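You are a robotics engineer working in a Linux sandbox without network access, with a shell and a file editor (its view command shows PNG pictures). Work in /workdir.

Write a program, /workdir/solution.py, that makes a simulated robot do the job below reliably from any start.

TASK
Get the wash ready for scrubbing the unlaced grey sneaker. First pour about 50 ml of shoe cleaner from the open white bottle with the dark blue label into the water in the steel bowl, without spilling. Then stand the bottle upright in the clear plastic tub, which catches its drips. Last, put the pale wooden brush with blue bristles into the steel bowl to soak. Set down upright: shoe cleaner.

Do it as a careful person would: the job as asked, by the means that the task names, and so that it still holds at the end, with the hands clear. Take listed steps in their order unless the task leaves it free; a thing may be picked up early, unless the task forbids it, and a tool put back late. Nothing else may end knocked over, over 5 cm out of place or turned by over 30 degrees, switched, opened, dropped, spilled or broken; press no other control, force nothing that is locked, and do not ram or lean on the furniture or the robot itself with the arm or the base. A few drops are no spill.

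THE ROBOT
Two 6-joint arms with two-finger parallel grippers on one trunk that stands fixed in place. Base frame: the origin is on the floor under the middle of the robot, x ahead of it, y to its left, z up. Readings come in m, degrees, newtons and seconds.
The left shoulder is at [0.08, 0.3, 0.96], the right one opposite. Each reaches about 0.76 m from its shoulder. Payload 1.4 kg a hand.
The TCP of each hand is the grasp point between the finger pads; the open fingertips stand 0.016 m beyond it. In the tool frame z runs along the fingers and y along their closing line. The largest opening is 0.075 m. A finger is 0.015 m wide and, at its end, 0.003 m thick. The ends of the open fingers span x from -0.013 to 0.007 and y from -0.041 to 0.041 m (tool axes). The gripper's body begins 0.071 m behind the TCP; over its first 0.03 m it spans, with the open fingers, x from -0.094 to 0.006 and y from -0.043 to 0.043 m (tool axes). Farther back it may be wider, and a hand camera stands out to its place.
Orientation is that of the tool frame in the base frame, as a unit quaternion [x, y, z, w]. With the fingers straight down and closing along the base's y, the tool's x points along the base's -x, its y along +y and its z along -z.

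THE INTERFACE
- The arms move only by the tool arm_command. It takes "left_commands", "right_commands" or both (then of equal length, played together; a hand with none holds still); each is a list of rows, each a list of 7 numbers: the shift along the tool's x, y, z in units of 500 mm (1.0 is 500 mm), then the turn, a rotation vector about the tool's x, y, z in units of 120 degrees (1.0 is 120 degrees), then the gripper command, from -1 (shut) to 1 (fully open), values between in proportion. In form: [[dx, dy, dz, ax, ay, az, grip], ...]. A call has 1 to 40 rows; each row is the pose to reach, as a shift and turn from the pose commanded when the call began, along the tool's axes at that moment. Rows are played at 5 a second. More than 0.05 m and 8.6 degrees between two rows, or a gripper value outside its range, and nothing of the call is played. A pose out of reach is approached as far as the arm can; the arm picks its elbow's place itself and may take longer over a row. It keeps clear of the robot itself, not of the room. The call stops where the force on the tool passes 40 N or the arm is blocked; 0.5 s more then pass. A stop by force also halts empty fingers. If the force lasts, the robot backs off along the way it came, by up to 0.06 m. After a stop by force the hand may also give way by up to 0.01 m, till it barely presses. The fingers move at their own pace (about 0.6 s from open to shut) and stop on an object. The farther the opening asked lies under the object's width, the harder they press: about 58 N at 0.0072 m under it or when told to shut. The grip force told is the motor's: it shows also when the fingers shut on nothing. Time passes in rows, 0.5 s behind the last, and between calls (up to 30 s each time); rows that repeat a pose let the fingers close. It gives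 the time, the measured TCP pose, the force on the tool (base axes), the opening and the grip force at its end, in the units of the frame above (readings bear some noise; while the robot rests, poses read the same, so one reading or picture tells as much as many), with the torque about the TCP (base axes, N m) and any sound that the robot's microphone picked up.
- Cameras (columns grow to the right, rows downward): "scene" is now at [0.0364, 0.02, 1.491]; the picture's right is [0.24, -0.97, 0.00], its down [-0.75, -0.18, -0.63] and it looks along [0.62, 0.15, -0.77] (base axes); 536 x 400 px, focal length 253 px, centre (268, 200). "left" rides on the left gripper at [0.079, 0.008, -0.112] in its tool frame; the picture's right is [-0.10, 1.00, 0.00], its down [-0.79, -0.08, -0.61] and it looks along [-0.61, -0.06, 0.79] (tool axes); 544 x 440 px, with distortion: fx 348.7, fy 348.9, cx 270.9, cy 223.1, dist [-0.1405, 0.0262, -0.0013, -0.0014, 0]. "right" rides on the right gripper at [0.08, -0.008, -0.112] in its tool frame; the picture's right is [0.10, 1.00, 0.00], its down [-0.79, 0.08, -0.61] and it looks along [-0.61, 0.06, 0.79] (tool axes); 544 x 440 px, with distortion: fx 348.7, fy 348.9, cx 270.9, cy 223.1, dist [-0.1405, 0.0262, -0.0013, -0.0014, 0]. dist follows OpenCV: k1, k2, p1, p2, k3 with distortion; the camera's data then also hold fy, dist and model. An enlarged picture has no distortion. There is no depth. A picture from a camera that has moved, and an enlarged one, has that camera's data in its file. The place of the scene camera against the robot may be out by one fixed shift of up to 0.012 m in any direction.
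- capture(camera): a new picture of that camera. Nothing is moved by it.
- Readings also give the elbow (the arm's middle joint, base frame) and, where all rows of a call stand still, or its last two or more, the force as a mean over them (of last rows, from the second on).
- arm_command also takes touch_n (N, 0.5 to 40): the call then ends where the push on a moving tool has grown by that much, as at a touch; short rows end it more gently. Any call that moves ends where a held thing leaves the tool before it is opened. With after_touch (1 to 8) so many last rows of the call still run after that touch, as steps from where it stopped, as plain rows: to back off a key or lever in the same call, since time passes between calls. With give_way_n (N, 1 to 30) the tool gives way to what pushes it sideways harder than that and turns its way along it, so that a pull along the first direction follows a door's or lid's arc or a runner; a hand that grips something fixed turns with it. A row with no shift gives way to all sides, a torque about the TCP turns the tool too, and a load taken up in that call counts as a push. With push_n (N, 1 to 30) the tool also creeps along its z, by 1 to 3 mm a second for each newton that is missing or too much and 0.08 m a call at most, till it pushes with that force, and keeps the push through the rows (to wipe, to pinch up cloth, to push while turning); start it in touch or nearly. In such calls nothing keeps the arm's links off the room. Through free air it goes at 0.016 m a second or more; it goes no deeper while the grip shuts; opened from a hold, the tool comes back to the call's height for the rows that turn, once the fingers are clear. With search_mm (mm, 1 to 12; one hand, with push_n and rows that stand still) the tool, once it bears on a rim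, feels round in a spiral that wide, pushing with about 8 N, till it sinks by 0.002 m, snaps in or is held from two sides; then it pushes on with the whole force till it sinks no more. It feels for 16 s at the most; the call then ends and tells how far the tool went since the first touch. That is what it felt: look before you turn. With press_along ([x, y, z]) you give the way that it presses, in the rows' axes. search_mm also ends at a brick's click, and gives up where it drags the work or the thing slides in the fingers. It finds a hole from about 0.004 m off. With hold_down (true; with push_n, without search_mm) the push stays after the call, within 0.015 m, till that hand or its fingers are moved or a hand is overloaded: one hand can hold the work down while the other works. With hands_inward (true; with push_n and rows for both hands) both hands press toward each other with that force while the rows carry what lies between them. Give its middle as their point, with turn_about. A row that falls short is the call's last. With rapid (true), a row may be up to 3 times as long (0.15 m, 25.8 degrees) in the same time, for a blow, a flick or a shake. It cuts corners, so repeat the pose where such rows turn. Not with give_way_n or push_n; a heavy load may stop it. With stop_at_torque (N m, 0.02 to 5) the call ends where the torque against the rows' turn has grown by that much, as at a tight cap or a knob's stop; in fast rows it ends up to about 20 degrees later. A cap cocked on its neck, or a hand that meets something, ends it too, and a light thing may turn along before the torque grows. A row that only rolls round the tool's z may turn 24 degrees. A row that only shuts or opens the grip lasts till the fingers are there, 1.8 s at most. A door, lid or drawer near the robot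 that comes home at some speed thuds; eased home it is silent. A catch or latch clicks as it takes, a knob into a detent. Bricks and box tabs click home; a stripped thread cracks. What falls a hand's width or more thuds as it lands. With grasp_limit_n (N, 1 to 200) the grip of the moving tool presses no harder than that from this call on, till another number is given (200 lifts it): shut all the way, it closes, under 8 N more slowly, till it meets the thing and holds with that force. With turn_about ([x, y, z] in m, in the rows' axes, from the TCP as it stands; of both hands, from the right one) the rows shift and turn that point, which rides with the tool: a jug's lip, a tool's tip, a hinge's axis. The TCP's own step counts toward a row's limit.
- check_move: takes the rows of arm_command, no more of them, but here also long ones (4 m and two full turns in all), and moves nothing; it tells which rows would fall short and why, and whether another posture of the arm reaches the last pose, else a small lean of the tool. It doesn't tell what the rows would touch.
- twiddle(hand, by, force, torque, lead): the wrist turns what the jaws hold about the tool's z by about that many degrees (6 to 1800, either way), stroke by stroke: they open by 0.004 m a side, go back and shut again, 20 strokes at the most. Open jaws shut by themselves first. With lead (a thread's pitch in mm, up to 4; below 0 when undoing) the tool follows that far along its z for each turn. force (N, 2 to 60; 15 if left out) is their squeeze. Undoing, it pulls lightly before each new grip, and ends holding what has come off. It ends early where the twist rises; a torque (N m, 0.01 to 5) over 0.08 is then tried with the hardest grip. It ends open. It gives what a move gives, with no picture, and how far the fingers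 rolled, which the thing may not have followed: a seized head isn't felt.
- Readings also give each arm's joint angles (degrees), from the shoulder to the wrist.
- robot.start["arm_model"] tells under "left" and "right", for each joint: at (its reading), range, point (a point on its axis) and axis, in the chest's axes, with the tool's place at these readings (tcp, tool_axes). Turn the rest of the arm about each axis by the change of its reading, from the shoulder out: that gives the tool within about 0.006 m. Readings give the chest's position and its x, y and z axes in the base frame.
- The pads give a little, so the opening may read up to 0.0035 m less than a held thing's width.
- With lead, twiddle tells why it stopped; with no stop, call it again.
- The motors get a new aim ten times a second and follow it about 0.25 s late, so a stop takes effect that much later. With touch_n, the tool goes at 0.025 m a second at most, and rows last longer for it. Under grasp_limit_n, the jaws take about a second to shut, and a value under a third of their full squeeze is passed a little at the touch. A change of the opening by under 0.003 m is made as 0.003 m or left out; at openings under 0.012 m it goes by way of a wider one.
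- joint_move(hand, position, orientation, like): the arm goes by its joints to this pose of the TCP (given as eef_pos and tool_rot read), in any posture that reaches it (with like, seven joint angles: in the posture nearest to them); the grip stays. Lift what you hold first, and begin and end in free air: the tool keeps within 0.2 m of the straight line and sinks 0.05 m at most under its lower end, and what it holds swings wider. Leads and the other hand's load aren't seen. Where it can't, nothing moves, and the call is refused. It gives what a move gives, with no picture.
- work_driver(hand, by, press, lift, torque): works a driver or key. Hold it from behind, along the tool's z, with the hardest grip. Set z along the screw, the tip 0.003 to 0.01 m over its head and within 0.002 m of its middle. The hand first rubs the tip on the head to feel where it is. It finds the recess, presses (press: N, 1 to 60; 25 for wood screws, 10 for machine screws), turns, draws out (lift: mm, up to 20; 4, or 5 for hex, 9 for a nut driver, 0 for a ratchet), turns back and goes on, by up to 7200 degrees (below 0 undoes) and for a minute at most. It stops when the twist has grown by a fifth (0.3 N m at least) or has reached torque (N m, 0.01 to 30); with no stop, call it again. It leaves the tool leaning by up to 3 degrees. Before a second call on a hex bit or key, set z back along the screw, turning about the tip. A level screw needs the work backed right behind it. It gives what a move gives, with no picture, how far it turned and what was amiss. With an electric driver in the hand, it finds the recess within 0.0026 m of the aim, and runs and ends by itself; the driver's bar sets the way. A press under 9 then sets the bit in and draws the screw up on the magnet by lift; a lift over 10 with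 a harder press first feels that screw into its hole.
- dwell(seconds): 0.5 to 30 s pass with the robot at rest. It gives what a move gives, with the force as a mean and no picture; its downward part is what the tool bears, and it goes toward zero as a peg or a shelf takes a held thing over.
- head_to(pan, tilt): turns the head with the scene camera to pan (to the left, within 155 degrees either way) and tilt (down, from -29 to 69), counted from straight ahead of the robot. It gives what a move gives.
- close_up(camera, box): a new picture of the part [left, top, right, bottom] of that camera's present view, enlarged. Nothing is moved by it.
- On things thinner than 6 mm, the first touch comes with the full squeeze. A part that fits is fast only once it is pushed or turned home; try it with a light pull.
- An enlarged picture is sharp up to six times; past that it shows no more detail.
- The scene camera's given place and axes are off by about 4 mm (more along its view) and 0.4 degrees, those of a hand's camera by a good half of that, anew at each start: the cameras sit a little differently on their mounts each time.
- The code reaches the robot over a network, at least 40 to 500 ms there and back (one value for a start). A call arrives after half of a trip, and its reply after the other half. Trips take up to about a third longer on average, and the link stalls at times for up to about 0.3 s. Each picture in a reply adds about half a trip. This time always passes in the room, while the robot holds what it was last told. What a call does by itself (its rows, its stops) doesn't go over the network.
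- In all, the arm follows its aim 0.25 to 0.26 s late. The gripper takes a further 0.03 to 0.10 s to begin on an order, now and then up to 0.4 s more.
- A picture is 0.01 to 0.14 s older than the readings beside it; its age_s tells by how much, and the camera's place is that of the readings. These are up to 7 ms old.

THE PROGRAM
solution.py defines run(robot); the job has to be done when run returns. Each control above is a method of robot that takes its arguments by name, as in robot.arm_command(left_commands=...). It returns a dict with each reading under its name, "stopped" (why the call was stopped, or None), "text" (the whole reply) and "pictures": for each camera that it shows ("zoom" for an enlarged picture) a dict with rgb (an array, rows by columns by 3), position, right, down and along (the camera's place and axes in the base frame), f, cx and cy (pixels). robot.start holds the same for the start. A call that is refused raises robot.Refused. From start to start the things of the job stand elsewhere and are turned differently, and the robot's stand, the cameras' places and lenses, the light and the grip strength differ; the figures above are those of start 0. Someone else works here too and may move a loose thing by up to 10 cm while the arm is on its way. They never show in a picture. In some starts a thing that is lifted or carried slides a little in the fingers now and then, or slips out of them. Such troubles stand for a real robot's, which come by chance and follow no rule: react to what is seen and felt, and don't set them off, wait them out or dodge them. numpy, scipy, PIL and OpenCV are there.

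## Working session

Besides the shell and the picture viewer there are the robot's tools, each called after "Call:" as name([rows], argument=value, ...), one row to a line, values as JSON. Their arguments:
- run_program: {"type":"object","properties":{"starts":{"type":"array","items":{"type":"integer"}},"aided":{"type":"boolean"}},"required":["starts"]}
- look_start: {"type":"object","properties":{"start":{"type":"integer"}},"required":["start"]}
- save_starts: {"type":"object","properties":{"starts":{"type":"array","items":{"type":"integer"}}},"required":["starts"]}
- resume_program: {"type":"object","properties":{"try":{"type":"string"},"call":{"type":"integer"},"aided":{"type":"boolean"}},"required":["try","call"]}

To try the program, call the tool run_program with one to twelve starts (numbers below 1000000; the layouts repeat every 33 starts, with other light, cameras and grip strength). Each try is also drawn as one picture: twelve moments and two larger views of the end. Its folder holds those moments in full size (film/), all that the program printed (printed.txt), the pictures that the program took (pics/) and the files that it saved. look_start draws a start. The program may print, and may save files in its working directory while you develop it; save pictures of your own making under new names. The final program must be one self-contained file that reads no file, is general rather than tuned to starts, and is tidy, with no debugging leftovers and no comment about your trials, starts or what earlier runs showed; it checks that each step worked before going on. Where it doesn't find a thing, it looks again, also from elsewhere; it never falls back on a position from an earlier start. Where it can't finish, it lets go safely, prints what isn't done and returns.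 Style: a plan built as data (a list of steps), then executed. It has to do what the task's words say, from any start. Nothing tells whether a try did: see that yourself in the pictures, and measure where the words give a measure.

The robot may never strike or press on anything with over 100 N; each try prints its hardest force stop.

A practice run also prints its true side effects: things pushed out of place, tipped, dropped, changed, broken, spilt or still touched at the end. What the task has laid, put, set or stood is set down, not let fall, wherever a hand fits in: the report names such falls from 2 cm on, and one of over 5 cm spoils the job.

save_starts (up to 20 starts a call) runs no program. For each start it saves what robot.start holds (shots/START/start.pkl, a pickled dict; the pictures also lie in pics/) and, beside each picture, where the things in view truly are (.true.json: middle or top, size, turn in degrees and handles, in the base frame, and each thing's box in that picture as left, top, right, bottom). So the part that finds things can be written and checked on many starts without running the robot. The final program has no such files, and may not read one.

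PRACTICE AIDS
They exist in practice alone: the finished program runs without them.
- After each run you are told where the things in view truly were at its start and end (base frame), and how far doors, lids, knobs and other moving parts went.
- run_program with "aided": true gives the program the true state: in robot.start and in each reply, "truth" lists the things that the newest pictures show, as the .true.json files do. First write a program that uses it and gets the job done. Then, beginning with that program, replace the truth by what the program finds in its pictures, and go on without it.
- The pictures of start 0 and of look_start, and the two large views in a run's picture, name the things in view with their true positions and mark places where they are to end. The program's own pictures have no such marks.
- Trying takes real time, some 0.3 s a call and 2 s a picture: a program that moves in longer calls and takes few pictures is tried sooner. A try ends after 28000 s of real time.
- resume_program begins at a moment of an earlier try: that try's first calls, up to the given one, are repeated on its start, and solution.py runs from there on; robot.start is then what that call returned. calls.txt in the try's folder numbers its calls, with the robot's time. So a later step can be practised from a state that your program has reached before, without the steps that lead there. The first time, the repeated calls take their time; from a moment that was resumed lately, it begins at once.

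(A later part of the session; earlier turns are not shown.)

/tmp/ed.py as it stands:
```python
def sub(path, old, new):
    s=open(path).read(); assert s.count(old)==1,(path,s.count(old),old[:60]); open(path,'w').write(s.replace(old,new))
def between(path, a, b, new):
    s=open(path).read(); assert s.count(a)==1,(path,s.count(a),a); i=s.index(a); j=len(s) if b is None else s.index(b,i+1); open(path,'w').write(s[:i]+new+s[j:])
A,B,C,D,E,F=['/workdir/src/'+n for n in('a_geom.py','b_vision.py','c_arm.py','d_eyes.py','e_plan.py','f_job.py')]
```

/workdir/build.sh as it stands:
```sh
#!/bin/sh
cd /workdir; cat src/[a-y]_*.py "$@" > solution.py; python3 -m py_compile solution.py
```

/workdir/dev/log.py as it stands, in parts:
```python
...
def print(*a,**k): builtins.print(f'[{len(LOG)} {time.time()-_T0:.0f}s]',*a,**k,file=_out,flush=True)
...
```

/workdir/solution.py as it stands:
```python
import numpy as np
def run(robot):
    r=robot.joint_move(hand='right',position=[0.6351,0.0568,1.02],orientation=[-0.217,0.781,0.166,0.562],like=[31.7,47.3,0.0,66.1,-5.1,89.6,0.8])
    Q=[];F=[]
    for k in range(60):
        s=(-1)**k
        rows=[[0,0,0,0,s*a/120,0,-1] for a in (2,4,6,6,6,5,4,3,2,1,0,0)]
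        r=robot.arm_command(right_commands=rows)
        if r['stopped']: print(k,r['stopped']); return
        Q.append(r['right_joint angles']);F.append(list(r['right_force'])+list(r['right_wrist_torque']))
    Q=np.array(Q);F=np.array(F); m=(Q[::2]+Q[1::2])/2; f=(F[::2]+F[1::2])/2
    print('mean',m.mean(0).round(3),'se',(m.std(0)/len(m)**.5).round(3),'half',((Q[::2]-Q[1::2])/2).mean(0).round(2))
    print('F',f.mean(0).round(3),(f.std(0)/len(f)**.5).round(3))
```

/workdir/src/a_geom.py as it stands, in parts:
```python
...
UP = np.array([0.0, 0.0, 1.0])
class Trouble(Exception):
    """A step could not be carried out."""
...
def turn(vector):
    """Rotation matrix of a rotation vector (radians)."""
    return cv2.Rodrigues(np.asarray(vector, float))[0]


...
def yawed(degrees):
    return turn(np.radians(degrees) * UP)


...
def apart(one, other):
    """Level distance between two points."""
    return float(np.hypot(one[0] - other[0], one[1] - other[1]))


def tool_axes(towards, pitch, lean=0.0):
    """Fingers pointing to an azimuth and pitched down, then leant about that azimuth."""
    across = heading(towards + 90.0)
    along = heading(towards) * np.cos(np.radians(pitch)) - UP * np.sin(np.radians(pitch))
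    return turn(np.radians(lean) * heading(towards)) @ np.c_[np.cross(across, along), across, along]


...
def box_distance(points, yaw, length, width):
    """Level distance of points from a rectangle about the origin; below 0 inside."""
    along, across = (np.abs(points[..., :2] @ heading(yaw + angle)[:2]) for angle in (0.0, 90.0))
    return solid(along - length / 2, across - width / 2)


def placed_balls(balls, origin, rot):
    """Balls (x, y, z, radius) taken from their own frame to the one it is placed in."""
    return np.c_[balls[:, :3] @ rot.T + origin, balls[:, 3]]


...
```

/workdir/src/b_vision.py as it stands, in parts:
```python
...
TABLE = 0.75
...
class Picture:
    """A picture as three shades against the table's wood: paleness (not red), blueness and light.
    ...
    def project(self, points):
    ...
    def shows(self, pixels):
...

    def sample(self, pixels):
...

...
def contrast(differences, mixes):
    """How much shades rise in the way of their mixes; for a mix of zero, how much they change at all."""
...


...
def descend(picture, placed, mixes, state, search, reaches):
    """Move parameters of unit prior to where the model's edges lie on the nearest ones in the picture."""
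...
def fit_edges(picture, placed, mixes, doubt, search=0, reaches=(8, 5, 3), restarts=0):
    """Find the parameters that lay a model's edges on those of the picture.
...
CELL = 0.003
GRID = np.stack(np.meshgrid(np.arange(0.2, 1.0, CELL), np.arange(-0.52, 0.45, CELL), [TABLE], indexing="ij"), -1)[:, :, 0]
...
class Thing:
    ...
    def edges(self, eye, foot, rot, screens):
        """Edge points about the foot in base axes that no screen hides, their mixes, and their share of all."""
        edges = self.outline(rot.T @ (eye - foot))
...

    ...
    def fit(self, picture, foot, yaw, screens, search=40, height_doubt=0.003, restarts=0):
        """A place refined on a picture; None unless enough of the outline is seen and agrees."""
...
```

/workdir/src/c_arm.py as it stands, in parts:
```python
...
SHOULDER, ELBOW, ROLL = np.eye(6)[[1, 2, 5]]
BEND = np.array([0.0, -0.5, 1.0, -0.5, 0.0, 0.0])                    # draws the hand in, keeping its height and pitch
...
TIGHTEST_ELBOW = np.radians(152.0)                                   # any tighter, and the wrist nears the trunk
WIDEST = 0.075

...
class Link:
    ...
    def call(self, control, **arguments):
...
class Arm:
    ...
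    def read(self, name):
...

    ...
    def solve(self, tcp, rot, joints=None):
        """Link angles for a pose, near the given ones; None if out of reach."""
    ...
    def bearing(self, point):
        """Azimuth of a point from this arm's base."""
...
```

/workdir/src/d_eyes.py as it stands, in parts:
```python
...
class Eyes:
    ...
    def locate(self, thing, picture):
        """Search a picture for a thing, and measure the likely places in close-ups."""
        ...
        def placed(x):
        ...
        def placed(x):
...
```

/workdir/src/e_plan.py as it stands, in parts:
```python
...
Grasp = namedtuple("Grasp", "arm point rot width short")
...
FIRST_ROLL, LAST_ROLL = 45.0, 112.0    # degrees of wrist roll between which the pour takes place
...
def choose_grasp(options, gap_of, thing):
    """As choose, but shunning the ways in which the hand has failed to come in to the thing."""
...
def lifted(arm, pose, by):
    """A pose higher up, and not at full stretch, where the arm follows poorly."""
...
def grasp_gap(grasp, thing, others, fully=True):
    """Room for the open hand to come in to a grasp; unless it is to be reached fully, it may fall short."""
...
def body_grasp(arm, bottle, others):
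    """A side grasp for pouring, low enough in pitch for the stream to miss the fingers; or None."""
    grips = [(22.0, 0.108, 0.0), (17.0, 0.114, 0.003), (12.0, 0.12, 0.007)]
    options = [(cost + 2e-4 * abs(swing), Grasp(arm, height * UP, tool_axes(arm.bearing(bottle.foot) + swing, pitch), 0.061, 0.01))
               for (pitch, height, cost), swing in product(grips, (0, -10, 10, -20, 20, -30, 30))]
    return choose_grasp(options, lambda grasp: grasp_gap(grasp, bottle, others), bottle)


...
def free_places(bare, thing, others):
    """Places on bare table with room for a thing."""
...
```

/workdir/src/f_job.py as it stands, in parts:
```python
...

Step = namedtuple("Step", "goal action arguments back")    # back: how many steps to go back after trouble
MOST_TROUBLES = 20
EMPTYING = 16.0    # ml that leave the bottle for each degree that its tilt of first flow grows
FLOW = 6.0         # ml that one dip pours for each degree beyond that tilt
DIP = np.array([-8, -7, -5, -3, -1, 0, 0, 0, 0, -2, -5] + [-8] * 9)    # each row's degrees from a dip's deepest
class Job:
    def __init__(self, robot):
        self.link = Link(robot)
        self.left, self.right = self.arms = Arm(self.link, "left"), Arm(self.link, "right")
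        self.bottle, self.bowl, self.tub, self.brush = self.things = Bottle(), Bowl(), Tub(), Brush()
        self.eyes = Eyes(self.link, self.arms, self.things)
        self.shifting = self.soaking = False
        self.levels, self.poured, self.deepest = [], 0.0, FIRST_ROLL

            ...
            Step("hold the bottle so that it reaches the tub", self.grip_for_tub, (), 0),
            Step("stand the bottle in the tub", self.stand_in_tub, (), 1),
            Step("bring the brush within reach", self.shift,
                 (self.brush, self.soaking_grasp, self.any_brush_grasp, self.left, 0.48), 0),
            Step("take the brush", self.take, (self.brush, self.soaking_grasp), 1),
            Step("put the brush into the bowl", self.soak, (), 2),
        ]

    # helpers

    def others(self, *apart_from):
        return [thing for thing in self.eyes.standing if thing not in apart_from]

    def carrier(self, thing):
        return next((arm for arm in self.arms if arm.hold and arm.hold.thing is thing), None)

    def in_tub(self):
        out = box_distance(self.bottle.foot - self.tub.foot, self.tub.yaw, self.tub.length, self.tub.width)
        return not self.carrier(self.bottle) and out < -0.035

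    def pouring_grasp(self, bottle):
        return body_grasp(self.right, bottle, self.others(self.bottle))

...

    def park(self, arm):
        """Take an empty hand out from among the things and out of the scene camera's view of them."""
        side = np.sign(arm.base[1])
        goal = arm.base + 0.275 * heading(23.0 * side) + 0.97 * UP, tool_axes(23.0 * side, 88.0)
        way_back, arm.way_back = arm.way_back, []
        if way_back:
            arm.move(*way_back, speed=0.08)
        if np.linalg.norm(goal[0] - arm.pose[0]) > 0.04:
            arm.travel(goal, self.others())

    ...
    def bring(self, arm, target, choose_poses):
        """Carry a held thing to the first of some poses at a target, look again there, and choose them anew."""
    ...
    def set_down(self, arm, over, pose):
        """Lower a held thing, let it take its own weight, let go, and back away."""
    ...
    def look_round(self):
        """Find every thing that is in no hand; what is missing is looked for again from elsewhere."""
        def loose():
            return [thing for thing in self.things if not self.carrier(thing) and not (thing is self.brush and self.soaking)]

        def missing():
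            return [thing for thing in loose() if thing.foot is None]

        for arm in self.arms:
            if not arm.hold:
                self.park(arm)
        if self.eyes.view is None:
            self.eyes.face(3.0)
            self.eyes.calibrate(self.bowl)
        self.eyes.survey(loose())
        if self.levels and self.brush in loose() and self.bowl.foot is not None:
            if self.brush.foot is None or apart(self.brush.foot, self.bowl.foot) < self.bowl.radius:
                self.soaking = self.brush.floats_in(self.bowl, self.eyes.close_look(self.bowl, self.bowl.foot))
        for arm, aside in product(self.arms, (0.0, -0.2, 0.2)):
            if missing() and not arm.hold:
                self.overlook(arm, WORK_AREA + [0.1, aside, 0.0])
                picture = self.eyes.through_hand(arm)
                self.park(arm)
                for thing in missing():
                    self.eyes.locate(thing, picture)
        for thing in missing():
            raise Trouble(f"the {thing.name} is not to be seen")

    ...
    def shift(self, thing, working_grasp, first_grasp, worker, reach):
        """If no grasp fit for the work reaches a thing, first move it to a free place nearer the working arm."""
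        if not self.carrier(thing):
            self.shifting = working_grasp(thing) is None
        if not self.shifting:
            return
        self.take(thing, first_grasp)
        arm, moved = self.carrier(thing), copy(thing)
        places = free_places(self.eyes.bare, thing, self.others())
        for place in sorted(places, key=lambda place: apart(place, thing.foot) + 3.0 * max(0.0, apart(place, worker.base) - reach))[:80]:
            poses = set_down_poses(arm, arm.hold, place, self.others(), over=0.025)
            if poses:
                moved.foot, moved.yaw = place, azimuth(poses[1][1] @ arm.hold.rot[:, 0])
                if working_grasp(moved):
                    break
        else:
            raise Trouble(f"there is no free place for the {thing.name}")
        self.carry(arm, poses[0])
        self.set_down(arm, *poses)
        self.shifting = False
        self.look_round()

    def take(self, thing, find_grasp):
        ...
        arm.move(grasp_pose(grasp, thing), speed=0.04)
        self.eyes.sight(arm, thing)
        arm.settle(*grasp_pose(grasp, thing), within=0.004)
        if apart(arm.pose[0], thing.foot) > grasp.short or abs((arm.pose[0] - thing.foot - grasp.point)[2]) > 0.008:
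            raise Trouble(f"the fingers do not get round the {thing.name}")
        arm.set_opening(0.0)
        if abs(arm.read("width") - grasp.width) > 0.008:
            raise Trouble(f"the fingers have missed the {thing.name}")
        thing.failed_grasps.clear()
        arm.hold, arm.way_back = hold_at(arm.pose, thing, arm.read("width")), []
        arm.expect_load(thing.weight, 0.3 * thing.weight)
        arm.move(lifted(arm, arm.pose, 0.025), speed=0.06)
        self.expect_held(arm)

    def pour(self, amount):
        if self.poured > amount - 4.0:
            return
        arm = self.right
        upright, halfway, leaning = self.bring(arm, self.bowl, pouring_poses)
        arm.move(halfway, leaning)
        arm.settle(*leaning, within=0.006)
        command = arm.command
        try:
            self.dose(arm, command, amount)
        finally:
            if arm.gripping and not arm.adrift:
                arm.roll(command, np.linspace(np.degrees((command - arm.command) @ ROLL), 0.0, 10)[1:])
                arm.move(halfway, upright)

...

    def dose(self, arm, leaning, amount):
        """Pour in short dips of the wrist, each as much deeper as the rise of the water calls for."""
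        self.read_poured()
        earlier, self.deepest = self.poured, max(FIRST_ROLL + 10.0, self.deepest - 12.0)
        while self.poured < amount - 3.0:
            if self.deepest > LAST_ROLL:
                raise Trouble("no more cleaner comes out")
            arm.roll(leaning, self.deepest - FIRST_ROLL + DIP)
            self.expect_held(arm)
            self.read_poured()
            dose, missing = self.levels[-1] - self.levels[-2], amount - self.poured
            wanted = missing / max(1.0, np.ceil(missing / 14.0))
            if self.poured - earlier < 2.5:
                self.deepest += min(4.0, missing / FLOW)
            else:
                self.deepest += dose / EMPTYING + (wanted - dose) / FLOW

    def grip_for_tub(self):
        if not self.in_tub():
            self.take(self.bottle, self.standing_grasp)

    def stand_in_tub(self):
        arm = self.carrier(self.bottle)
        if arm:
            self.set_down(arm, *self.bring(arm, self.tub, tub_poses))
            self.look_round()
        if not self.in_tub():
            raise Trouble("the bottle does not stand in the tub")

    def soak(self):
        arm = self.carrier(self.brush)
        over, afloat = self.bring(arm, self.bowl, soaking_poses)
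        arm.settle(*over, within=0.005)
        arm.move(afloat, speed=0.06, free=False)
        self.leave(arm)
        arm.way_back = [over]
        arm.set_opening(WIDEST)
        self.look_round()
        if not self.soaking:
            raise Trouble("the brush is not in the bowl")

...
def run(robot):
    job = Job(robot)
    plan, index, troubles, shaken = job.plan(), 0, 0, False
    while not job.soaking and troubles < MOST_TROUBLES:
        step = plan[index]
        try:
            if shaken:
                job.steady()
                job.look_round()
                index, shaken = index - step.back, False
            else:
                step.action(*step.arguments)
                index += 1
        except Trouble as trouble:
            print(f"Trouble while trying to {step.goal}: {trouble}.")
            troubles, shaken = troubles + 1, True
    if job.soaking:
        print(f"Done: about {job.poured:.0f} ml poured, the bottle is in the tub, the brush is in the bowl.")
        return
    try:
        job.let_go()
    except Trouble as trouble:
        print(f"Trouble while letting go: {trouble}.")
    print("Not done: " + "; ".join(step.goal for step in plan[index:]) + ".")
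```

Call:
resume_program(try="025_start19", call=100)

```text
start 19: the program ran to its end; ended at 368 s after 61 calls; force stops 0; side effects: cleaner is still touched; picture: runs/027_start19/film.png
truly, at the start (base frame, m): shoe cleaner bottle middle [0.674, 0.04, 0.844], turned 100.0 degrees; steel bowl middle [0.544, 0.148, 0.793], turned -45.0 degrees; plastic tub middle [0.636, -0.214, 0.77], turned 107.0 degrees; wooden block brush middle [0.45, 0.0, 0.772], turned 30.0 degrees; shoelace middle [0.501, 0.479, 0.752]; unlaced sneaker middle [0.684, 0.35, 0.814], turned 157.0 degrees
truly, at the end (base frame, m): shoe cleaner bottle middle [0.625, 0.049, 0.979], turned 103.0 degrees; steel bowl middle [0.544, 0.148, 0.793], turned -45.0 degrees; plastic tub middle [0.636, -0.214, 0.77], turned 107.0 degrees; wooden block brush middle [0.45, 0.0, 0.772], turned 30.0 degrees; shoelace middle [0.501, 0.479, 0.752]; unlaced sneaker middle [0.684, 0.35, 0.814], turned 157.0 degrees; microfibre cloth middle [0.931, 0.087, 0.762], its own corners [[0.921, 0.001, 0.757], [0.896, 0.14, 0.768], [0.997, 0.185, 0.752], [0.852, 0.133, 0.768]], 44% lying open; horsehair brush middle [0.861, 0.267, 0.771], turned 1.0 degrees; shoe stacker middle [0.98, -0.073, 0.824], turned -47.0 degrees; laced sneaker middle [0.973, -0.079, 0.805], turned 51.0 degrees
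mean [31.695 46.962  0.    59.68   4.99  89.683  0.788] se [0.006 0.015 0.    0.031 0.03  0.015 0.007] half [-0.01  0.99  0.   -0.64  0.63 -0.   -0.01]
F [-0.705 -0.397 -2.1    0.019 -0.023  0.004] [0.311 0.18  0.081 0.003 0.004 0.004]
```

```bash
cd /workdir && ./build.sh && awk 'length>120{print FILENAME":"NR": "length": "$0}' solution.py; python3 -m pyflakes solution.py 2>&1 | head; python3 - <<'E'
import ast,re,collections
s=open('/workdir/solution.py').read(); t=ast.parse(s)
words=collections.Counter(re.findall(r'[A-Za-z_]\w*',s))
defs=set()
for n in ast.walk(t):
    if isinstance(n,(ast.FunctionDef,ast.ClassDef)): defs.add(n.name)
    if isinstance(n,ast.Name) and isinstance(n.ctx,ast.Store): defs.add(n.id)
    if isinstance(n,ast.Attribute) and isinstance(n.ctx,ast.Store): defs.add(n.attr)
    if isinstance(n,ast.arg): defs.add(n.arg)
print('once',[d for d in defs if words[d]<2])
for f in ast.walk(t):
    if isinstance(f,ast.FunctionDef):
        st={n.id for n in ast.walk(f) if isinstance(n,ast.Name) and isinstance(n.ctx,ast.Store)}|{a.arg for a in f.args.args}
        ld={n.id for n in ast.walk(f) if isinstance(n,ast.Name) and isinstance(n.ctx,ast.Load)}
        u=st-ld-{'_','self'}
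        if u: print(f.name,u)
E
wc solution.py; grep -n "print(" solution.py
```

```text
solution.py:190: 121:     rise = contrast(picture.sample(pixels + shifts + 3 * normals) - picture.sample(pixels + shifts - 3 * normals), mixes)
solution.py:237: 121:     best = max((descend(picture, lambda state: placed(root @ state), mixes, start, search, reaches) for start in starts),
solution.py:246: 122: GRID = np.stack(np.meshgrid(np.arange(0.2, 1.0, CELL), np.arange(-0.52, 0.45, CELL), [TABLE], indexing="ij"), -1)[:, :, 0]
solution.py:309: 123:             x, _, seen, fits = fit_edges(picture, lambda x: edges @ turn(x[3] * UP).T + foot + x[:3], mixes, doubt, *stage)
solution.py:432: 126:     block_balls, tuft_balls = (np.array(list(product(np.linspace(-0.038, 0.038, 9), (-0.011, 0.0, 0.011), heights, [0.0085])))
solution.py:501: 124: STRAIGHTEST_ELBOW = np.radians(33.0)                                 # any straighter, and the hand strays from its readings
solution.py:678: 129:         loose = 0.005 * BEND[moved] / np.sin(max(0.1, self.motors @ ELBOW - 0.24))    # a pose fixes a straight arm's bend poorly
solution.py:760: 121:                        orientation=list(map(float, Rotation.from_matrix(rot).as_quat())), like=self.read("joint angles"))
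solution.py:809: 123:         balls += [placed_balls(other.balls, other.foot, yawed(other.yaw)) for other in self.standing if other is not thing]
solution.py:853: 123:         self.bare |= (np.abs(pale) < 0.13) & (np.abs(blue) < 0.15) & (np.abs(light) < 0.6) & wide.shows(wide.project(GRID))
solution.py:859: 127:             if not self.locate(thing, wide) and foot is not None and thing.edges(wide.eye, foot, yawed(yaw), screens)[2] > 0.7:
solution.py:893: 126:         return Picture(self.link.call("capture", camera=arm.side)["pictures"][arm.side], tcp - rot @ arm.read("eef_pos"), rot)
solution.py:913: 121:             if fits[own].sum() >= max(20, 0.4 * target.crisp * seen[own].sum()) and x @ np.linalg.solve(doubt, x) < 35.0:
solution.py:932: 123:         still = fit_edges(picture, placed, mixes, np.diag([0.002, 0.001, 0.002, 0.01, 0.012, 0.01]) ** 2, 10, (8, 5, 3, 3))
solution.py:1060: 131:     options = [(cost + 2e-4 * abs(swing), Grasp(arm, height * UP, tool_axes(arm.bearing(bottle.foot) + swing, pitch), 0.061, 0.01))
solution.py:1097: 123:         cost = 5e-5 * abs(pitch - 70) + 3e-4 * abs(lean) + 4e-4 * abs(skew) + 0.025 * apart(arm.base, (bowl or brush).foot)
solution.py:1141: 121:         options.append((2e-4 * abs(swing) + 0.3 * short + 0.6 * higher, [upright, lifted(arm, leaning, 0.025), leaning]))
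solution.py:1309: 125:             return [thing for thing in self.things if not self.carrier(thing) and not (thing is self.brush and self.soaking)]
solution.py:1348: 137:         for place in sorted(places, key=lambda place: apart(place, thing.foot) + 3.0 * max(0.0, apart(place, worker.base) - reach))[:80]:
python3.13: No module named pyflakes
once []
outline {'eye'}
likeness {'picture'}
distance {'points'}
outline {'eye'}
outline {'eye'}
 1508  8749 72996 solution.py
1499:            print(f"Trouble while trying to {step.goal}: {trouble}.")
1502:        print(f"Done: about {job.poured:.0f} ml poured, the bottle is in the tub, the brush is in the bowl.")
1507:        print(f"Trouble while letting go: {trouble}.")
1508:    print("Not done: " + "; ".join(step.goal for step in plan[index:]) + ".")
```

```bash
cd /workdir && cp -r src src_025 && python3 - <<'E'
exec(open('/tmp/ed.py').read())
# ---- long lines
sub(B,'''    rise = contrast(picture.sample(pixels + shifts + 3 * normals) - picture.sample(pixels + shifts - 3 * normals), mixes)
''','''    richer, poorer = (picture.sample(pixels + shifts + aside * normals) for aside in (3, -3))
    rise = contrast(richer - poorer, mixes)
''')
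sub(B,'''    best = max((descend(picture, lambda state: placed(root @ state), mixes, start, search, reaches) for start in starts),
               key=lambda fit: fit.fits.sum() - fit.x @ fit.x)
''','''    fits = [descend(picture, lambda state: placed(root @ state), mixes, start, search, reaches) for start in starts]
    best = max(fits, key=lambda fit: fit.fits.sum() - fit.x @ fit.x)
''')
sub(B,'''GRID = np.stack(np.meshgrid(np.arange(0.2, 1.0, CELL), np.arange(-0.52, 0.45, CELL), [TABLE], indexing="ij"), -1)[:, :, 0]
''','''GRID = np.array([[(x, y, TABLE) for y in np.arange(-0.52, 0.45, CELL)] for x in np.arange(0.2, 1.0, CELL)])
''')
sub(B,'''            x, _, seen, fits = fit_edges(picture, lambda x: edges @ turn(x[3] * UP).T + foot + x[:3], mixes, doubt, *stage)
''','''            x, _, seen, fits = fit_edges(picture, lambda x: edges @ turn(x[3] * UP).T + foot + x[:3],
                                         mixes, doubt, *stage)
''')
sub(B,'''    block_balls, tuft_balls = (np.array(list(product(np.linspace(-0.038, 0.038, 9), (-0.011, 0.0, 0.011), heights, [0.0085])))
                               for heights in ([0.013], [-0.013, -0.003]))
''','''    block_balls = np.array([*product(np.linspace(-0.038, 0.038, 9), (-0.011, 0.0, 0.011), [0.013], [0.0085])])
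    tuft_balls = np.array([*product(np.linspace(-0.038, 0.038, 9), (-0.011, 0.0, 0.011), [-0.013, -0.003], [0.0085])])
''')
between(C,'STRAIGHTEST_ELBOW = np.radians(33.0)','WIDEST =','''STRAIGHTEST_ELBOW = np.radians(33.0)    # any straighter, and the hand strays from its readings
TIGHTEST_ELBOW = np.radians(152.0)      # any tighter, and the wrist nears the trunk
''')
sub(C,'''        loose = 0.005 * BEND[moved] / np.sin(max(0.1, self.motors @ ELBOW - 0.24))    # a pose fixes a straight arm's bend poorly
''','''        # a commanded pose fixes the bend of a nearly straight arm poorly
        loose = 0.005 * BEND[moved] / np.sin(max(0.1, self.motors @ ELBOW - 0.24))
''')
sub(C,'''                       orientation=list(map(float, Rotation.from_matrix(rot).as_quat())), like=self.read("joint angles"))
''','''                       orientation=list(map(float, Rotation.from_matrix(rot).as_quat())),
                       like=self.read("joint angles"))
''')
sub(D,'''        balls += [placed_balls(other.balls, other.foot, yawed(other.yaw)) for other in self.standing if other is not thing]
''','''        balls += [placed_balls(other.balls, other.foot, yawed(other.yaw))
                  for other in self.standing if other is not thing]
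''')
sub(D,'''        self.bare |= (np.abs(pale) < 0.13) & (np.abs(blue) < 0.15) & (np.abs(light) < 0.6) & wide.shows(wide.project(GRID))
''','''        wood = (np.abs(pale) < 0.13) & (np.abs(blue) < 0.15) & (np.abs(light) < 0.6)
        self.bare |= wood & wide.shows(wide.project(GRID))
''')
sub(D,'''            if not self.locate(thing, wide) and foot is not None and thing.edges(wide.eye, foot, yawed(yaw), screens)[2] > 0.7:
                thing.foot = None
''','''            should_show = foot is not None and thing.edges(wide.eye, foot, yawed(yaw), screens)[2] > 0.7
            if not self.locate(thing, wide) and should_show:
                thing.foot = None
''')
sub(D,'''        return Picture(self.link.call("capture", camera=arm.side)["pictures"][arm.side], tcp - rot @ arm.read("eef_pos"), rot)
''','''        data = self.link.call("capture", camera=arm.side)["pictures"][arm.side]
        return Picture(data, tcp - rot @ arm.read("eef_pos"), rot)
''')
sub(D,'''            if fits[own].sum() >= max(20, 0.4 * target.crisp * seen[own].sum()) and x @ np.linalg.solve(doubt, x) < 35.0:
''','''            plausible = x @ np.linalg.solve(doubt, x) < 35.0
            if plausible and fits[own].sum() >= max(20, 0.4 * target.crisp * seen[own].sum()):
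''')
sub(D,'''        still = fit_edges(picture, placed, mixes, np.diag([0.002, 0.001, 0.002, 0.01, 0.012, 0.01]) ** 2, 10, (8, 5, 3, 3))
''','''        still = fit_edges(picture, placed, mixes, np.diag([0.002, 0.001, 0.002, 0.01, 0.012, 0.01]) ** 2,
                          10, (8, 5, 3, 3))
''')
between(E,'''    grips = [(22.0, 0.108, 0.0)''','''    return choose_grasp(options, lambda grasp: grasp_gap(grasp, bottle, others), bottle)''','''    grips, options = [(22.0, 0.108, 0.0), (17.0, 0.114, 0.003), (12.0, 0.12, 0.007)], []
    for (pitch, height, cost), swing in product(grips, (0, -10, 10, -20, 20, -30, 30)):
        rot = tool_axes(arm.bearing(bottle.foot) + swing, pitch)
        options.append((cost + 2e-4 * abs(swing), Grasp(arm, height * UP, rot, 0.061, 0.01)))
''')
sub(E,'''        cost = 5e-5 * abs(pitch - 70) + 3e-4 * abs(lean) + 4e-4 * abs(skew) + 0.025 * apart(arm.base, (bowl or brush).foot)
        options.append((cost, Grasp(arm, point, rot, brush.width, 0.015)))
''','''        cost = 5e-5 * abs(pitch - 70) + 3e-4 * abs(lean) + 4e-4 * abs(skew)
        cost += 0.025 * apart(arm.base, (bowl or brush).foot)
        options.append((cost, Grasp(arm, point, rot, brush.width, 0.015)))
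''')
sub(E,'''        options.append((2e-4 * abs(swing) + 0.3 * short + 0.6 * higher, [upright, lifted(arm, leaning, 0.025), leaning]))
''','''        cost = 2e-4 * abs(swing) + 0.3 * short + 0.6 * higher
        options.append((cost, [upright, lifted(arm, leaning, 0.025), leaning]))
''')
# ---- the job
between(F,'Step = namedtuple','MOST_TROUBLES','''# back: how many steps to go back after trouble; needless: tells when the step can be left out
Step = namedtuple("Step", "goal action arguments back needless", defaults=((), 0, lambda: False))
AMOUNT = 50.0
''')
between(F,'''        self.shifting = self.soaking = False''','''    # helpers''','''        self.shifting = self.afloat = False
        self.taken = set()
        self.levels, self.poured, self.deepest = [], 0.0, FIRST_ROLL

    def plan(self):
        bottle, brush = self.bottle, self.brush
        return [
            Step("find the things", self.look_round),
            Step("measure the right arm against them", self.measure, (self.right,)),
            Step("measure the left arm against them", self.measure, (self.left,)),
            Step("bring the bottle within reach", self.shift,
                 (bottle, self.pouring_grasp, self.neck_grasp, self.right, 0.68), 0, self.dosed),
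            Step("take the bottle", self.take, (bottle, self.pouring_grasp), 1, self.dosed),
            Step("pour the cleaner into the bowl", self.pour, (), 2, self.dosed),
            Step("hold the bottle for the tub", self.take, (bottle, self.standing_grasp), 0, self.in_tub),
            Step("stand the bottle in the tub", self.stand_in_tub, (), 1, self.in_tub),
            Step("bring the brush within reach", self.shift,
                 (brush, self.soaking_grasp, self.any_brush_grasp, self.left, 0.48), 0, self.soaking),
            Step("take the brush", self.take, (brush, self.soaking_grasp), 1, self.soaking),
            Step("put the brush into the bowl", self.soak, (), 2, self.soaking),
            Step("leave the bottle standing in the tub", self.expect_in_tub, (), 5),
        ]

    # what has been done

    def dosed(self):
        return self.poured >= AMOUNT - 3.0

    def in_tub(self):
        out = box_distance(self.bottle.foot - self.tub.foot, self.tub.yaw, self.tub.length, self.tub.width)
        return not self.carrier(self.bottle) and out < -0.035

    def soaking(self):
        return self.afloat

''')
sub(F,'''    def in_tub(self):
        out = box_distance(self.bottle.foot - self.tub.foot, self.tub.yaw, self.tub.length, self.tub.width)
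        return not self.carrier(self.bottle) and out < -0.035

    def pouring_grasp''','''    def pouring_grasp''')
sub(F,'''    def park(self, arm):''','''    def expect_in_tub(self):
        if not self.in_tub():
            raise Trouble("the bottle does not stand in the tub")

    def park(self, arm):''')
sub(F,'''            return [thing for thing in self.things if not self.carrier(thing) and not (thing is self.brush and self.soaking)]
''','''            things = [self.bottle, self.bowl, self.tub] + [self.brush] * (not self.afloat)
            return [thing for thing in things if not self.carrier(thing)]
''')
sub(F,"        if self.levels and self.brush in loose() and","        if self.brush in self.taken and self.brush in loose() and")
sub(F,"                self.soaking = self.brush.floats_in","                self.afloat = self.brush.floats_in")
sub(F,'''        places = free_places(self.eyes.bare, thing, self.others())
        for place in sorted(places, key=lambda place: apart(place, thing.foot) + 3.0 * max(0.0, apart(place, worker.base) - reach))[:80]:
''','''        places = sorted(free_places(self.eyes.bare, thing, self.others()),
                        key=lambda place: apart(place, thing.foot) + 3.0 * max(0.0, apart(place, worker.base) - reach))
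        for place in places[:80]:
''')
sub(F,'''        thing.failed_grasps.clear()
''','''        thing.failed_grasps.clear()
        self.taken.add(thing)
''')
sub(F,'''    def pour(self, amount):
        if self.poured > amount - 4.0:
            return
''','''    def pour(self):
''')
sub(F,"self.dose(arm, command, amount)","self.dose(arm, command)")
sub(F,"def dose(self, arm, leaning, amount):","def dose(self, arm, leaning):")
sub(F,"        while self.poured < amount - 3.0:","        while not self.dosed():")
sub(F,"self.levels[-2], amount - self.poured","self.levels[-2], AMOUNT - self.poured")
between(F,'''    def grip_for_tub(self):''','''    def soak(self):''','''    def stand_in_tub(self):
        arm = self.carrier(self.bottle)
        self.set_down(arm, *self.bring(arm, self.tub, tub_poses))
        self.look_round()
        self.expect_in_tub()

''')
sub(F,'''        if not self.soaking:
            raise Trouble("the brush is not in the bowl")''','''        if not self.afloat:
            raise Trouble("the brush is not in the bowl")''')
sub(F,"    while not job.soaking and troubles < MOST_TROUBLES:","    while index < len(plan) and troubles < MOST_TROUBLES:")
sub(F,'''                step.action(*step.arguments)
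''','''                if not step.needless():
                    step.action(*step.arguments)
''')
sub(F,"    if job.soaking:\n","    if index == len(plan):\n")
sub(F,'''AMOUNT = 50.0
MOST_TROUBLES = 20
''','''MOST_TROUBLES = 20
AMOUNT = 50.0      # ml to pour
''')
E
./build.sh && awk 'length>120{print FILENAME":"NR": "length": "$0}' solution.py; sed -n '/^# -* the job/,$p' solution.py
```

```text
# ---------------------------------------------------------------- the job

# back: how many steps to go back after trouble; needless: tells when the step can be left out
Step = namedtuple("Step", "goal action arguments back needless", defaults=((), 0, lambda: False))
MOST_TROUBLES = 20
AMOUNT = 50.0      # ml to pour
EMPTYING = 16.0    # ml that leave the bottle for each degree that its tilt of first flow grows
FLOW = 6.0         # ml that one dip pours for each degree beyond that tilt
DIP = np.array([-8, -7, -5, -3, -1, 0, 0, 0, 0, -2, -5] + [-8] * 9)    # each row's degrees from a dip's deepest


class Job:
    def __init__(self, robot):
        self.link = Link(robot)
        self.left, self.right = self.arms = Arm(self.link, "left"), Arm(self.link, "right")
        self.bottle, self.bowl, self.tub, self.brush = self.things = Bottle(), Bowl(), Tub(), Brush()
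        self.eyes = Eyes(self.link, self.arms, self.things)
        self.shifting = self.afloat = False
        self.taken = set()
        self.levels, self.poured, self.deepest = [], 0.0, FIRST_ROLL

    def plan(self):
        bottle, brush = self.bottle, self.brush
        return [
            Step("find the things", self.look_round),
            Step("measure the right arm against them", self.measure, (self.right,)),
            Step("measure the left arm against them", self.measure, (self.left,)),
            Step("bring the bottle within reach", self.shift,
                 (bottle, self.pouring_grasp, self.neck_grasp, self.right, 0.68), 0, self.dosed),
            Step("take the bottle", self.take, (bottle, self.pouring_grasp), 1, self.dosed),
            Step("pour the cleaner into the bowl", self.pour, (), 2, self.dosed),
            Step("hold the bottle for the tub", self.take, (bottle, self.standing_grasp), 0, self.in_tub),
            Step("stand the bottle in the tub", self.stand_in_tub, (), 1, self.in_tub),
            Step("bring the brush within reach", self.shift,
                 (brush, self.soaking_grasp, self.any_brush_grasp, self.left, 0.48), 0, self.soaking),
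            Step("take the brush", self.take, (brush, self.soaking_grasp), 1, self.soaking),
            Step("put the brush into the bowl", self.soak, (), 2, self.soaking),
            Step("leave the bottle standing in the tub", self.expect_in_tub, (), 5),
        ]

    # what has been done

    def dosed(self):
        return self.poured >= AMOUNT - 3.0

    def in_tub(self):
        out = box_distance(self.bottle.foot - self.tub.foot, self.tub.yaw, self.tub.length, self.tub.width)
        return not self.carrier(self.bottle) and out < -0.035

    def soaking(self):
        return self.afloat

    # helpers

    def others(self, *apart_from):
        return [thing for thing in self.eyes.standing if thing not in apart_from]

    def carrier(self, thing):
        return next((arm for arm in self.arms if arm.hold and arm.hold.thing is thing), None)

    def pouring_grasp(self, bottle):
        return body_grasp(self.right, bottle, self.others(self.bottle))

    def neck_grasp(self, bottle):
        return neck_grasp(self.arms, bottle, self.others(self.bottle))

    def standing_grasp(self, bottle):
        return neck_grasp(self.arms, bottle, self.others(self.bottle), self.tub)

    def soaking_grasp(self, brush):
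        return brush_grasp(self.arms, brush, self.others(self.brush), self.bowl)

    def any_brush_grasp(self, brush):
        return brush_grasp(self.arms, brush, self.others(self.brush))

    def expect_unmoved(self):
        for thing in self.eyes.survey(self.others()):
            raise Trouble(f"the {thing.name} has been moved")

    def expect_sighted(self, arm, thing):
        if not self.eyes.sight(arm, thing):
            raise Trouble(f"the {thing.name} is not where it was")

    def expect_held(self, arm):
        if not arm.gripping:
            raise Trouble(f"the {arm.hold.thing.name} has slipped from the fingers")

    def expect_in_tub(self):
        if not self.in_tub():
            raise Trouble("the bottle does not stand in the tub")

    def park(self, arm):
        """Take an empty hand out from among the things and out of the scene camera's view of them."""
        side = np.sign(arm.base[1])
        goal = arm.base + 0.275 * heading(23.0 * side) + 0.97 * UP, tool_axes(23.0 * side, 88.0)
        way_back, arm.way_back = arm.way_back, []
        if way_back:
            arm.move(*way_back, speed=0.08)
        if np.linalg.norm(goal[0] - arm.pose[0]) > 0.04:
            arm.travel(goal, self.others())

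    def overlook(self, arm, towards):
        """Hold an empty hand where its camera shows the table in a direction."""
        reach = np.clip(apart(towards, arm.base) - 0.16, 0.3, 0.56)
        bearing = arm.bearing(towards)
        arm.travel((arm.base + reach * heading(bearing) + (TABLE + 0.22) * UP, tool_axes(bearing, 55.0)), self.others())

    def carry(self, arm, goal):
        poses = carrying_poses(arm, goal, self.others())
        if poses is None:
            raise Trouble(f"there is no way for the {arm.hold.thing.name}")
        arm.move(*poses[1:])
        self.expect_held(arm)

    def bring(self, arm, target, choose_poses):
        """Carry a held thing to the first of some poses at a target, look again there, and choose them anew."""
        def measured_poses():
            self.eyes.sight_held(arm)
            self.eyes.watch(arm)
            poses = choose_poses(arm, arm.hold, target, self.others())
            if poses is None:
                self.put_aside(arm)
                raise Trouble(f"the hand cannot reach the {target.name} with that grip")
            return poses

        self.carry(arm, measured_poses()[0])
        self.expect_unmoved()
        return measured_poses()

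    def set_down(self, arm, over, pose):
        """Lower a held thing, let it take its own weight, let go, and back away."""
        thing = arm.hold.thing
        arm.settle(*over, within=0.003)
        arm.move(pose, speed=0.05, free=False)
        if arm.pose[0][2] > pose[0][2] + 0.02:
            arm.move(over, speed=0.05, free=False)
            raise Trouble(f"something is in the way of the {thing.name}")
        arm.unload(*raised(arm, pose, -0.004))
        self.leave(arm)
        arm.set_opening(WIDEST)
        self.park(arm)

    def put_aside(self, arm):
        """Stand a held thing on the nearest free place."""
        thing, (foot, _) = arm.hold.thing, arm.held_pose(arm.joints)
        for place in sorted(free_places(self.eyes.bare, thing, self.others()), key=lambda place: apart(place, foot)):
            poses = set_down_poses(arm, arm.hold, place, self.others(), over=0.025)
            if poses:
                self.carry(arm, poses[0])
                self.set_down(arm, *poses)
                return
        raise Trouble(f"there is no free place for the {thing.name}")

    def leave(self, arm):
        """Note that a held thing is now under the hand."""
        thing, (foot, rot) = arm.hold.thing, arm.held_pose(arm.joints)
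        thing.foot, thing.yaw, thing.measured = at_height(foot, TABLE), azimuth(rot[:, 0]), False
        arm.hold, arm.way_back = None, way_out(arm, arm.pose)
        arm.expect_load(0.0)

    # steps

    def look_round(self):
        """Find every thing that is in no hand; what is missing is looked for again from elsewhere."""
        def loose():
            things = [self.bottle, self.bowl, self.tub] + [self.brush] * (not self.afloat)
            return [thing for thing in things if not self.carrier(thing)]

        def missing():
            return [thing for thing in loose() if thing.foot is None]

        for arm in self.arms:
            if not arm.hold:
                self.park(arm)
        if self.eyes.view is None:
            self.eyes.face(3.0)
            self.eyes.calibrate(self.bowl)
        self.eyes.survey(loose())
        if self.brush in self.taken and self.brush in loose() and self.bowl.foot is not None:
            if self.brush.foot is None or apart(self.brush.foot, self.bowl.foot) < self.bowl.radius:
                self.afloat = self.brush.floats_in(self.bowl, self.eyes.close_look(self.bowl, self.bowl.foot))
        for arm, aside in product(self.arms, (0.0, -0.2, 0.2)):
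            if missing() and not arm.hold:
                self.overlook(arm, WORK_AREA + [0.1, aside, 0.0])
                picture = self.eyes.through_hand(arm)
                self.park(arm)
                for thing in missing():
                    self.eyes.locate(thing, picture)
        for thing in missing():
            raise Trouble(f"the {thing.name} is not to be seen")

    def measure(self, arm):
        self.overlook(arm, self.bottle.foot)
        self.expect_sighted(arm, self.bottle)
        self.park(arm)

    def shift(self, thing, working_grasp, first_grasp, worker, reach):
        """If no grasp fit for the work reaches a thing, first move it to a free place nearer the working arm."""
        if not self.carrier(thing):
            self.shifting = working_grasp(thing) is None
        if not self.shifting:
            return
        self.take(thing, first_grasp)
        arm, moved = self.carrier(thing), copy(thing)
        places = sorted(free_places(self.eyes.bare, thing, self.others()),
                        key=lambda place: apart(place, thing.foot) + 3.0 * max(0.0, apart(place, worker.base) - reach))
        for place in places[:80]:
            poses = set_down_poses(arm, arm.hold, place, self.others(), over=0.025)
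            if poses:
                moved.foot, moved.yaw = place, azimuth(poses[1][1] @ arm.hold.rot[:, 0])
                if working_grasp(moved):
                    break
        else:
            raise Trouble(f"there is no free place for the {thing.name}")
        self.carry(arm, poses[0])
        self.set_down(arm, *poses)
        self.shifting = False
        self.look_round()

    def take(self, thing, find_grasp):
        """Come in to a grasp in stages, looking at each, then shut the fingers and lift a little."""
        if self.carrier(thing):
            return
        grasp = find_grasp(thing)
        if grasp is None:
            raise Trouble(f"no grasp reaches the {thing.name}")
        arm = grasp.arm
        near, far = way_out(arm, grasp_pose(grasp, thing))
        arm.travel(far, self.others())
        self.expect_unmoved()
        thing.failed_grasps.append(grasp)
        arm.way_back = [far]
        arm.move(near)
        self.expect_sighted(arm, thing)
        arm.way_back = way_out(arm, grasp_pose(grasp, thing))
        arm.settle(*arm.way_back[0], within=0.004)
        arm.move(grasp_pose(grasp, thing), speed=0.04)
        self.eyes.sight(arm, thing)
        arm.settle(*grasp_pose(grasp, thing), within=0.004)
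        if apart(arm.pose[0], thing.foot) > grasp.short or abs((arm.pose[0] - thing.foot - grasp.point)[2]) > 0.008:
            raise Trouble(f"the fingers do not get round the {thing.name}")
        arm.set_opening(0.0)
        if abs(arm.read("width") - grasp.width) > 0.008:
            raise Trouble(f"the fingers have missed the {thing.name}")
        thing.failed_grasps.clear()
        self.taken.add(thing)
        arm.hold, arm.way_back = hold_at(arm.pose, thing, arm.read("width")), []
        arm.expect_load(thing.weight, 0.3 * thing.weight)
        arm.move(lifted(arm, arm.pose, 0.025), speed=0.06)
        self.expect_held(arm)

    def pour(self):
        arm = self.right
        upright, halfway, leaning = self.bring(arm, self.bowl, pouring_poses)
        arm.move(halfway, leaning)
        arm.settle(*leaning, within=0.006)
        command = arm.command
        try:
            self.dose(arm, command)
        finally:
            if arm.gripping and not arm.adrift:
                arm.roll(command, np.linspace(np.degrees((command - arm.command) @ ROLL), 0.0, 10)[1:])
                arm.move(halfway, upright)

    def calm_water(self, known):
        """Millilitres in the bowl. Stirred water reads high, so a changed reading has to hold for a while."""
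        level, last = self.eyes.water(self.bowl), known
        for count in range(6):
            if None not in (level, last) and abs(level - last) < 2.0:
                return level
            self.link.call("dwell", seconds=2.0)
            level, last = self.eyes.water(self.bowl), level if count else None
        raise Trouble("the water's level cannot be read")

    def read_poured(self):
        """Measure how far the water stands over its readings from before the first flow."""
        self.levels.append(self.calm_water(self.levels[-1] if self.levels else None))
        self.poured = self.levels[-1] - np.median([level for level in self.levels if level < self.levels[0] + 6.0])

    def dose(self, arm, leaning):
        """Pour in short dips of the wrist, each as much deeper as the rise of the water calls for."""
        self.read_poured()
        earlier, self.deepest = self.poured, max(FIRST_ROLL + 10.0, self.deepest - 12.0)
        while not self.dosed():
            if self.deepest > LAST_ROLL:
                raise Trouble("no more cleaner comes out")
            arm.roll(leaning, self.deepest - FIRST_ROLL + DIP)
            self.expect_held(arm)
            self.read_poured()
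            dose, missing = self.levels[-1] - self.levels[-2], AMOUNT - self.poured
            wanted = missing / max(1.0, np.ceil(missing / 14.0))
            if self.poured - earlier < 2.5:
                self.deepest += min(4.0, missing / FLOW)
            else:
                self.deepest += dose / EMPTYING + (wanted - dose) / FLOW

    def stand_in_tub(self):
        arm = self.carrier(self.bottle)
        self.set_down(arm, *self.bring(arm, self.tub, tub_poses))
        self.look_round()
        self.expect_in_tub()

    def soak(self):
        arm = self.carrier(self.brush)
        over, afloat = self.bring(arm, self.bowl, soaking_poses)
        arm.settle(*over, within=0.005)
        arm.move(afloat, speed=0.06, free=False)
        self.leave(arm)
        arm.way_back = [over]
        arm.set_opening(WIDEST)
        self.look_round()
        if not self.afloat:
            raise Trouble("the brush is not in the bowl")

    # trouble

    def steady(self):
        """Take command of stopped arms again, and open the hands that hold nothing."""
        for arm in self.arms:
            if arm.hold and not arm.gripping:
                self.leave(arm)
            if arm.adrift:
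                arm.resume()
            if not arm.hold and arm.grip < 1.0:
                arm.set_opening(WIDEST)

    def let_go(self):
        """Stand whatever is still held on a free place, and take the hands away."""
        self.steady()
        for arm in self.arms:
            if arm.gripping:
                self.put_aside(arm)
            else:
                self.park(arm)


def run(robot):
    job = Job(robot)
    plan, index, troubles, shaken = job.plan(), 0, 0, False
    while index < len(plan) and troubles < MOST_TROUBLES:
        step = plan[index]
        try:
            if shaken:
                job.steady()
                job.look_round()
                index, shaken = index - step.back, False
            else:
                if not step.needless():
                    step.action(*step.arguments)
                index += 1
        except Trouble as trouble:
            print(f"Trouble while trying to {step.goal}: {trouble}.")
            troubles, shaken = troubles + 1, True
    if index == len(plan):
        print(f"Done: about {job.poured:.0f} ml poured, the bottle is in the tub, the brush is in the bowl.")
        return
    try:
        job.let_go()
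    except Trouble as trouble:
        print(f"Trouble while letting go: {trouble}.")
    print("Not done: " + "; ".join(step.goal for step in plan[index:]) + ".")
```

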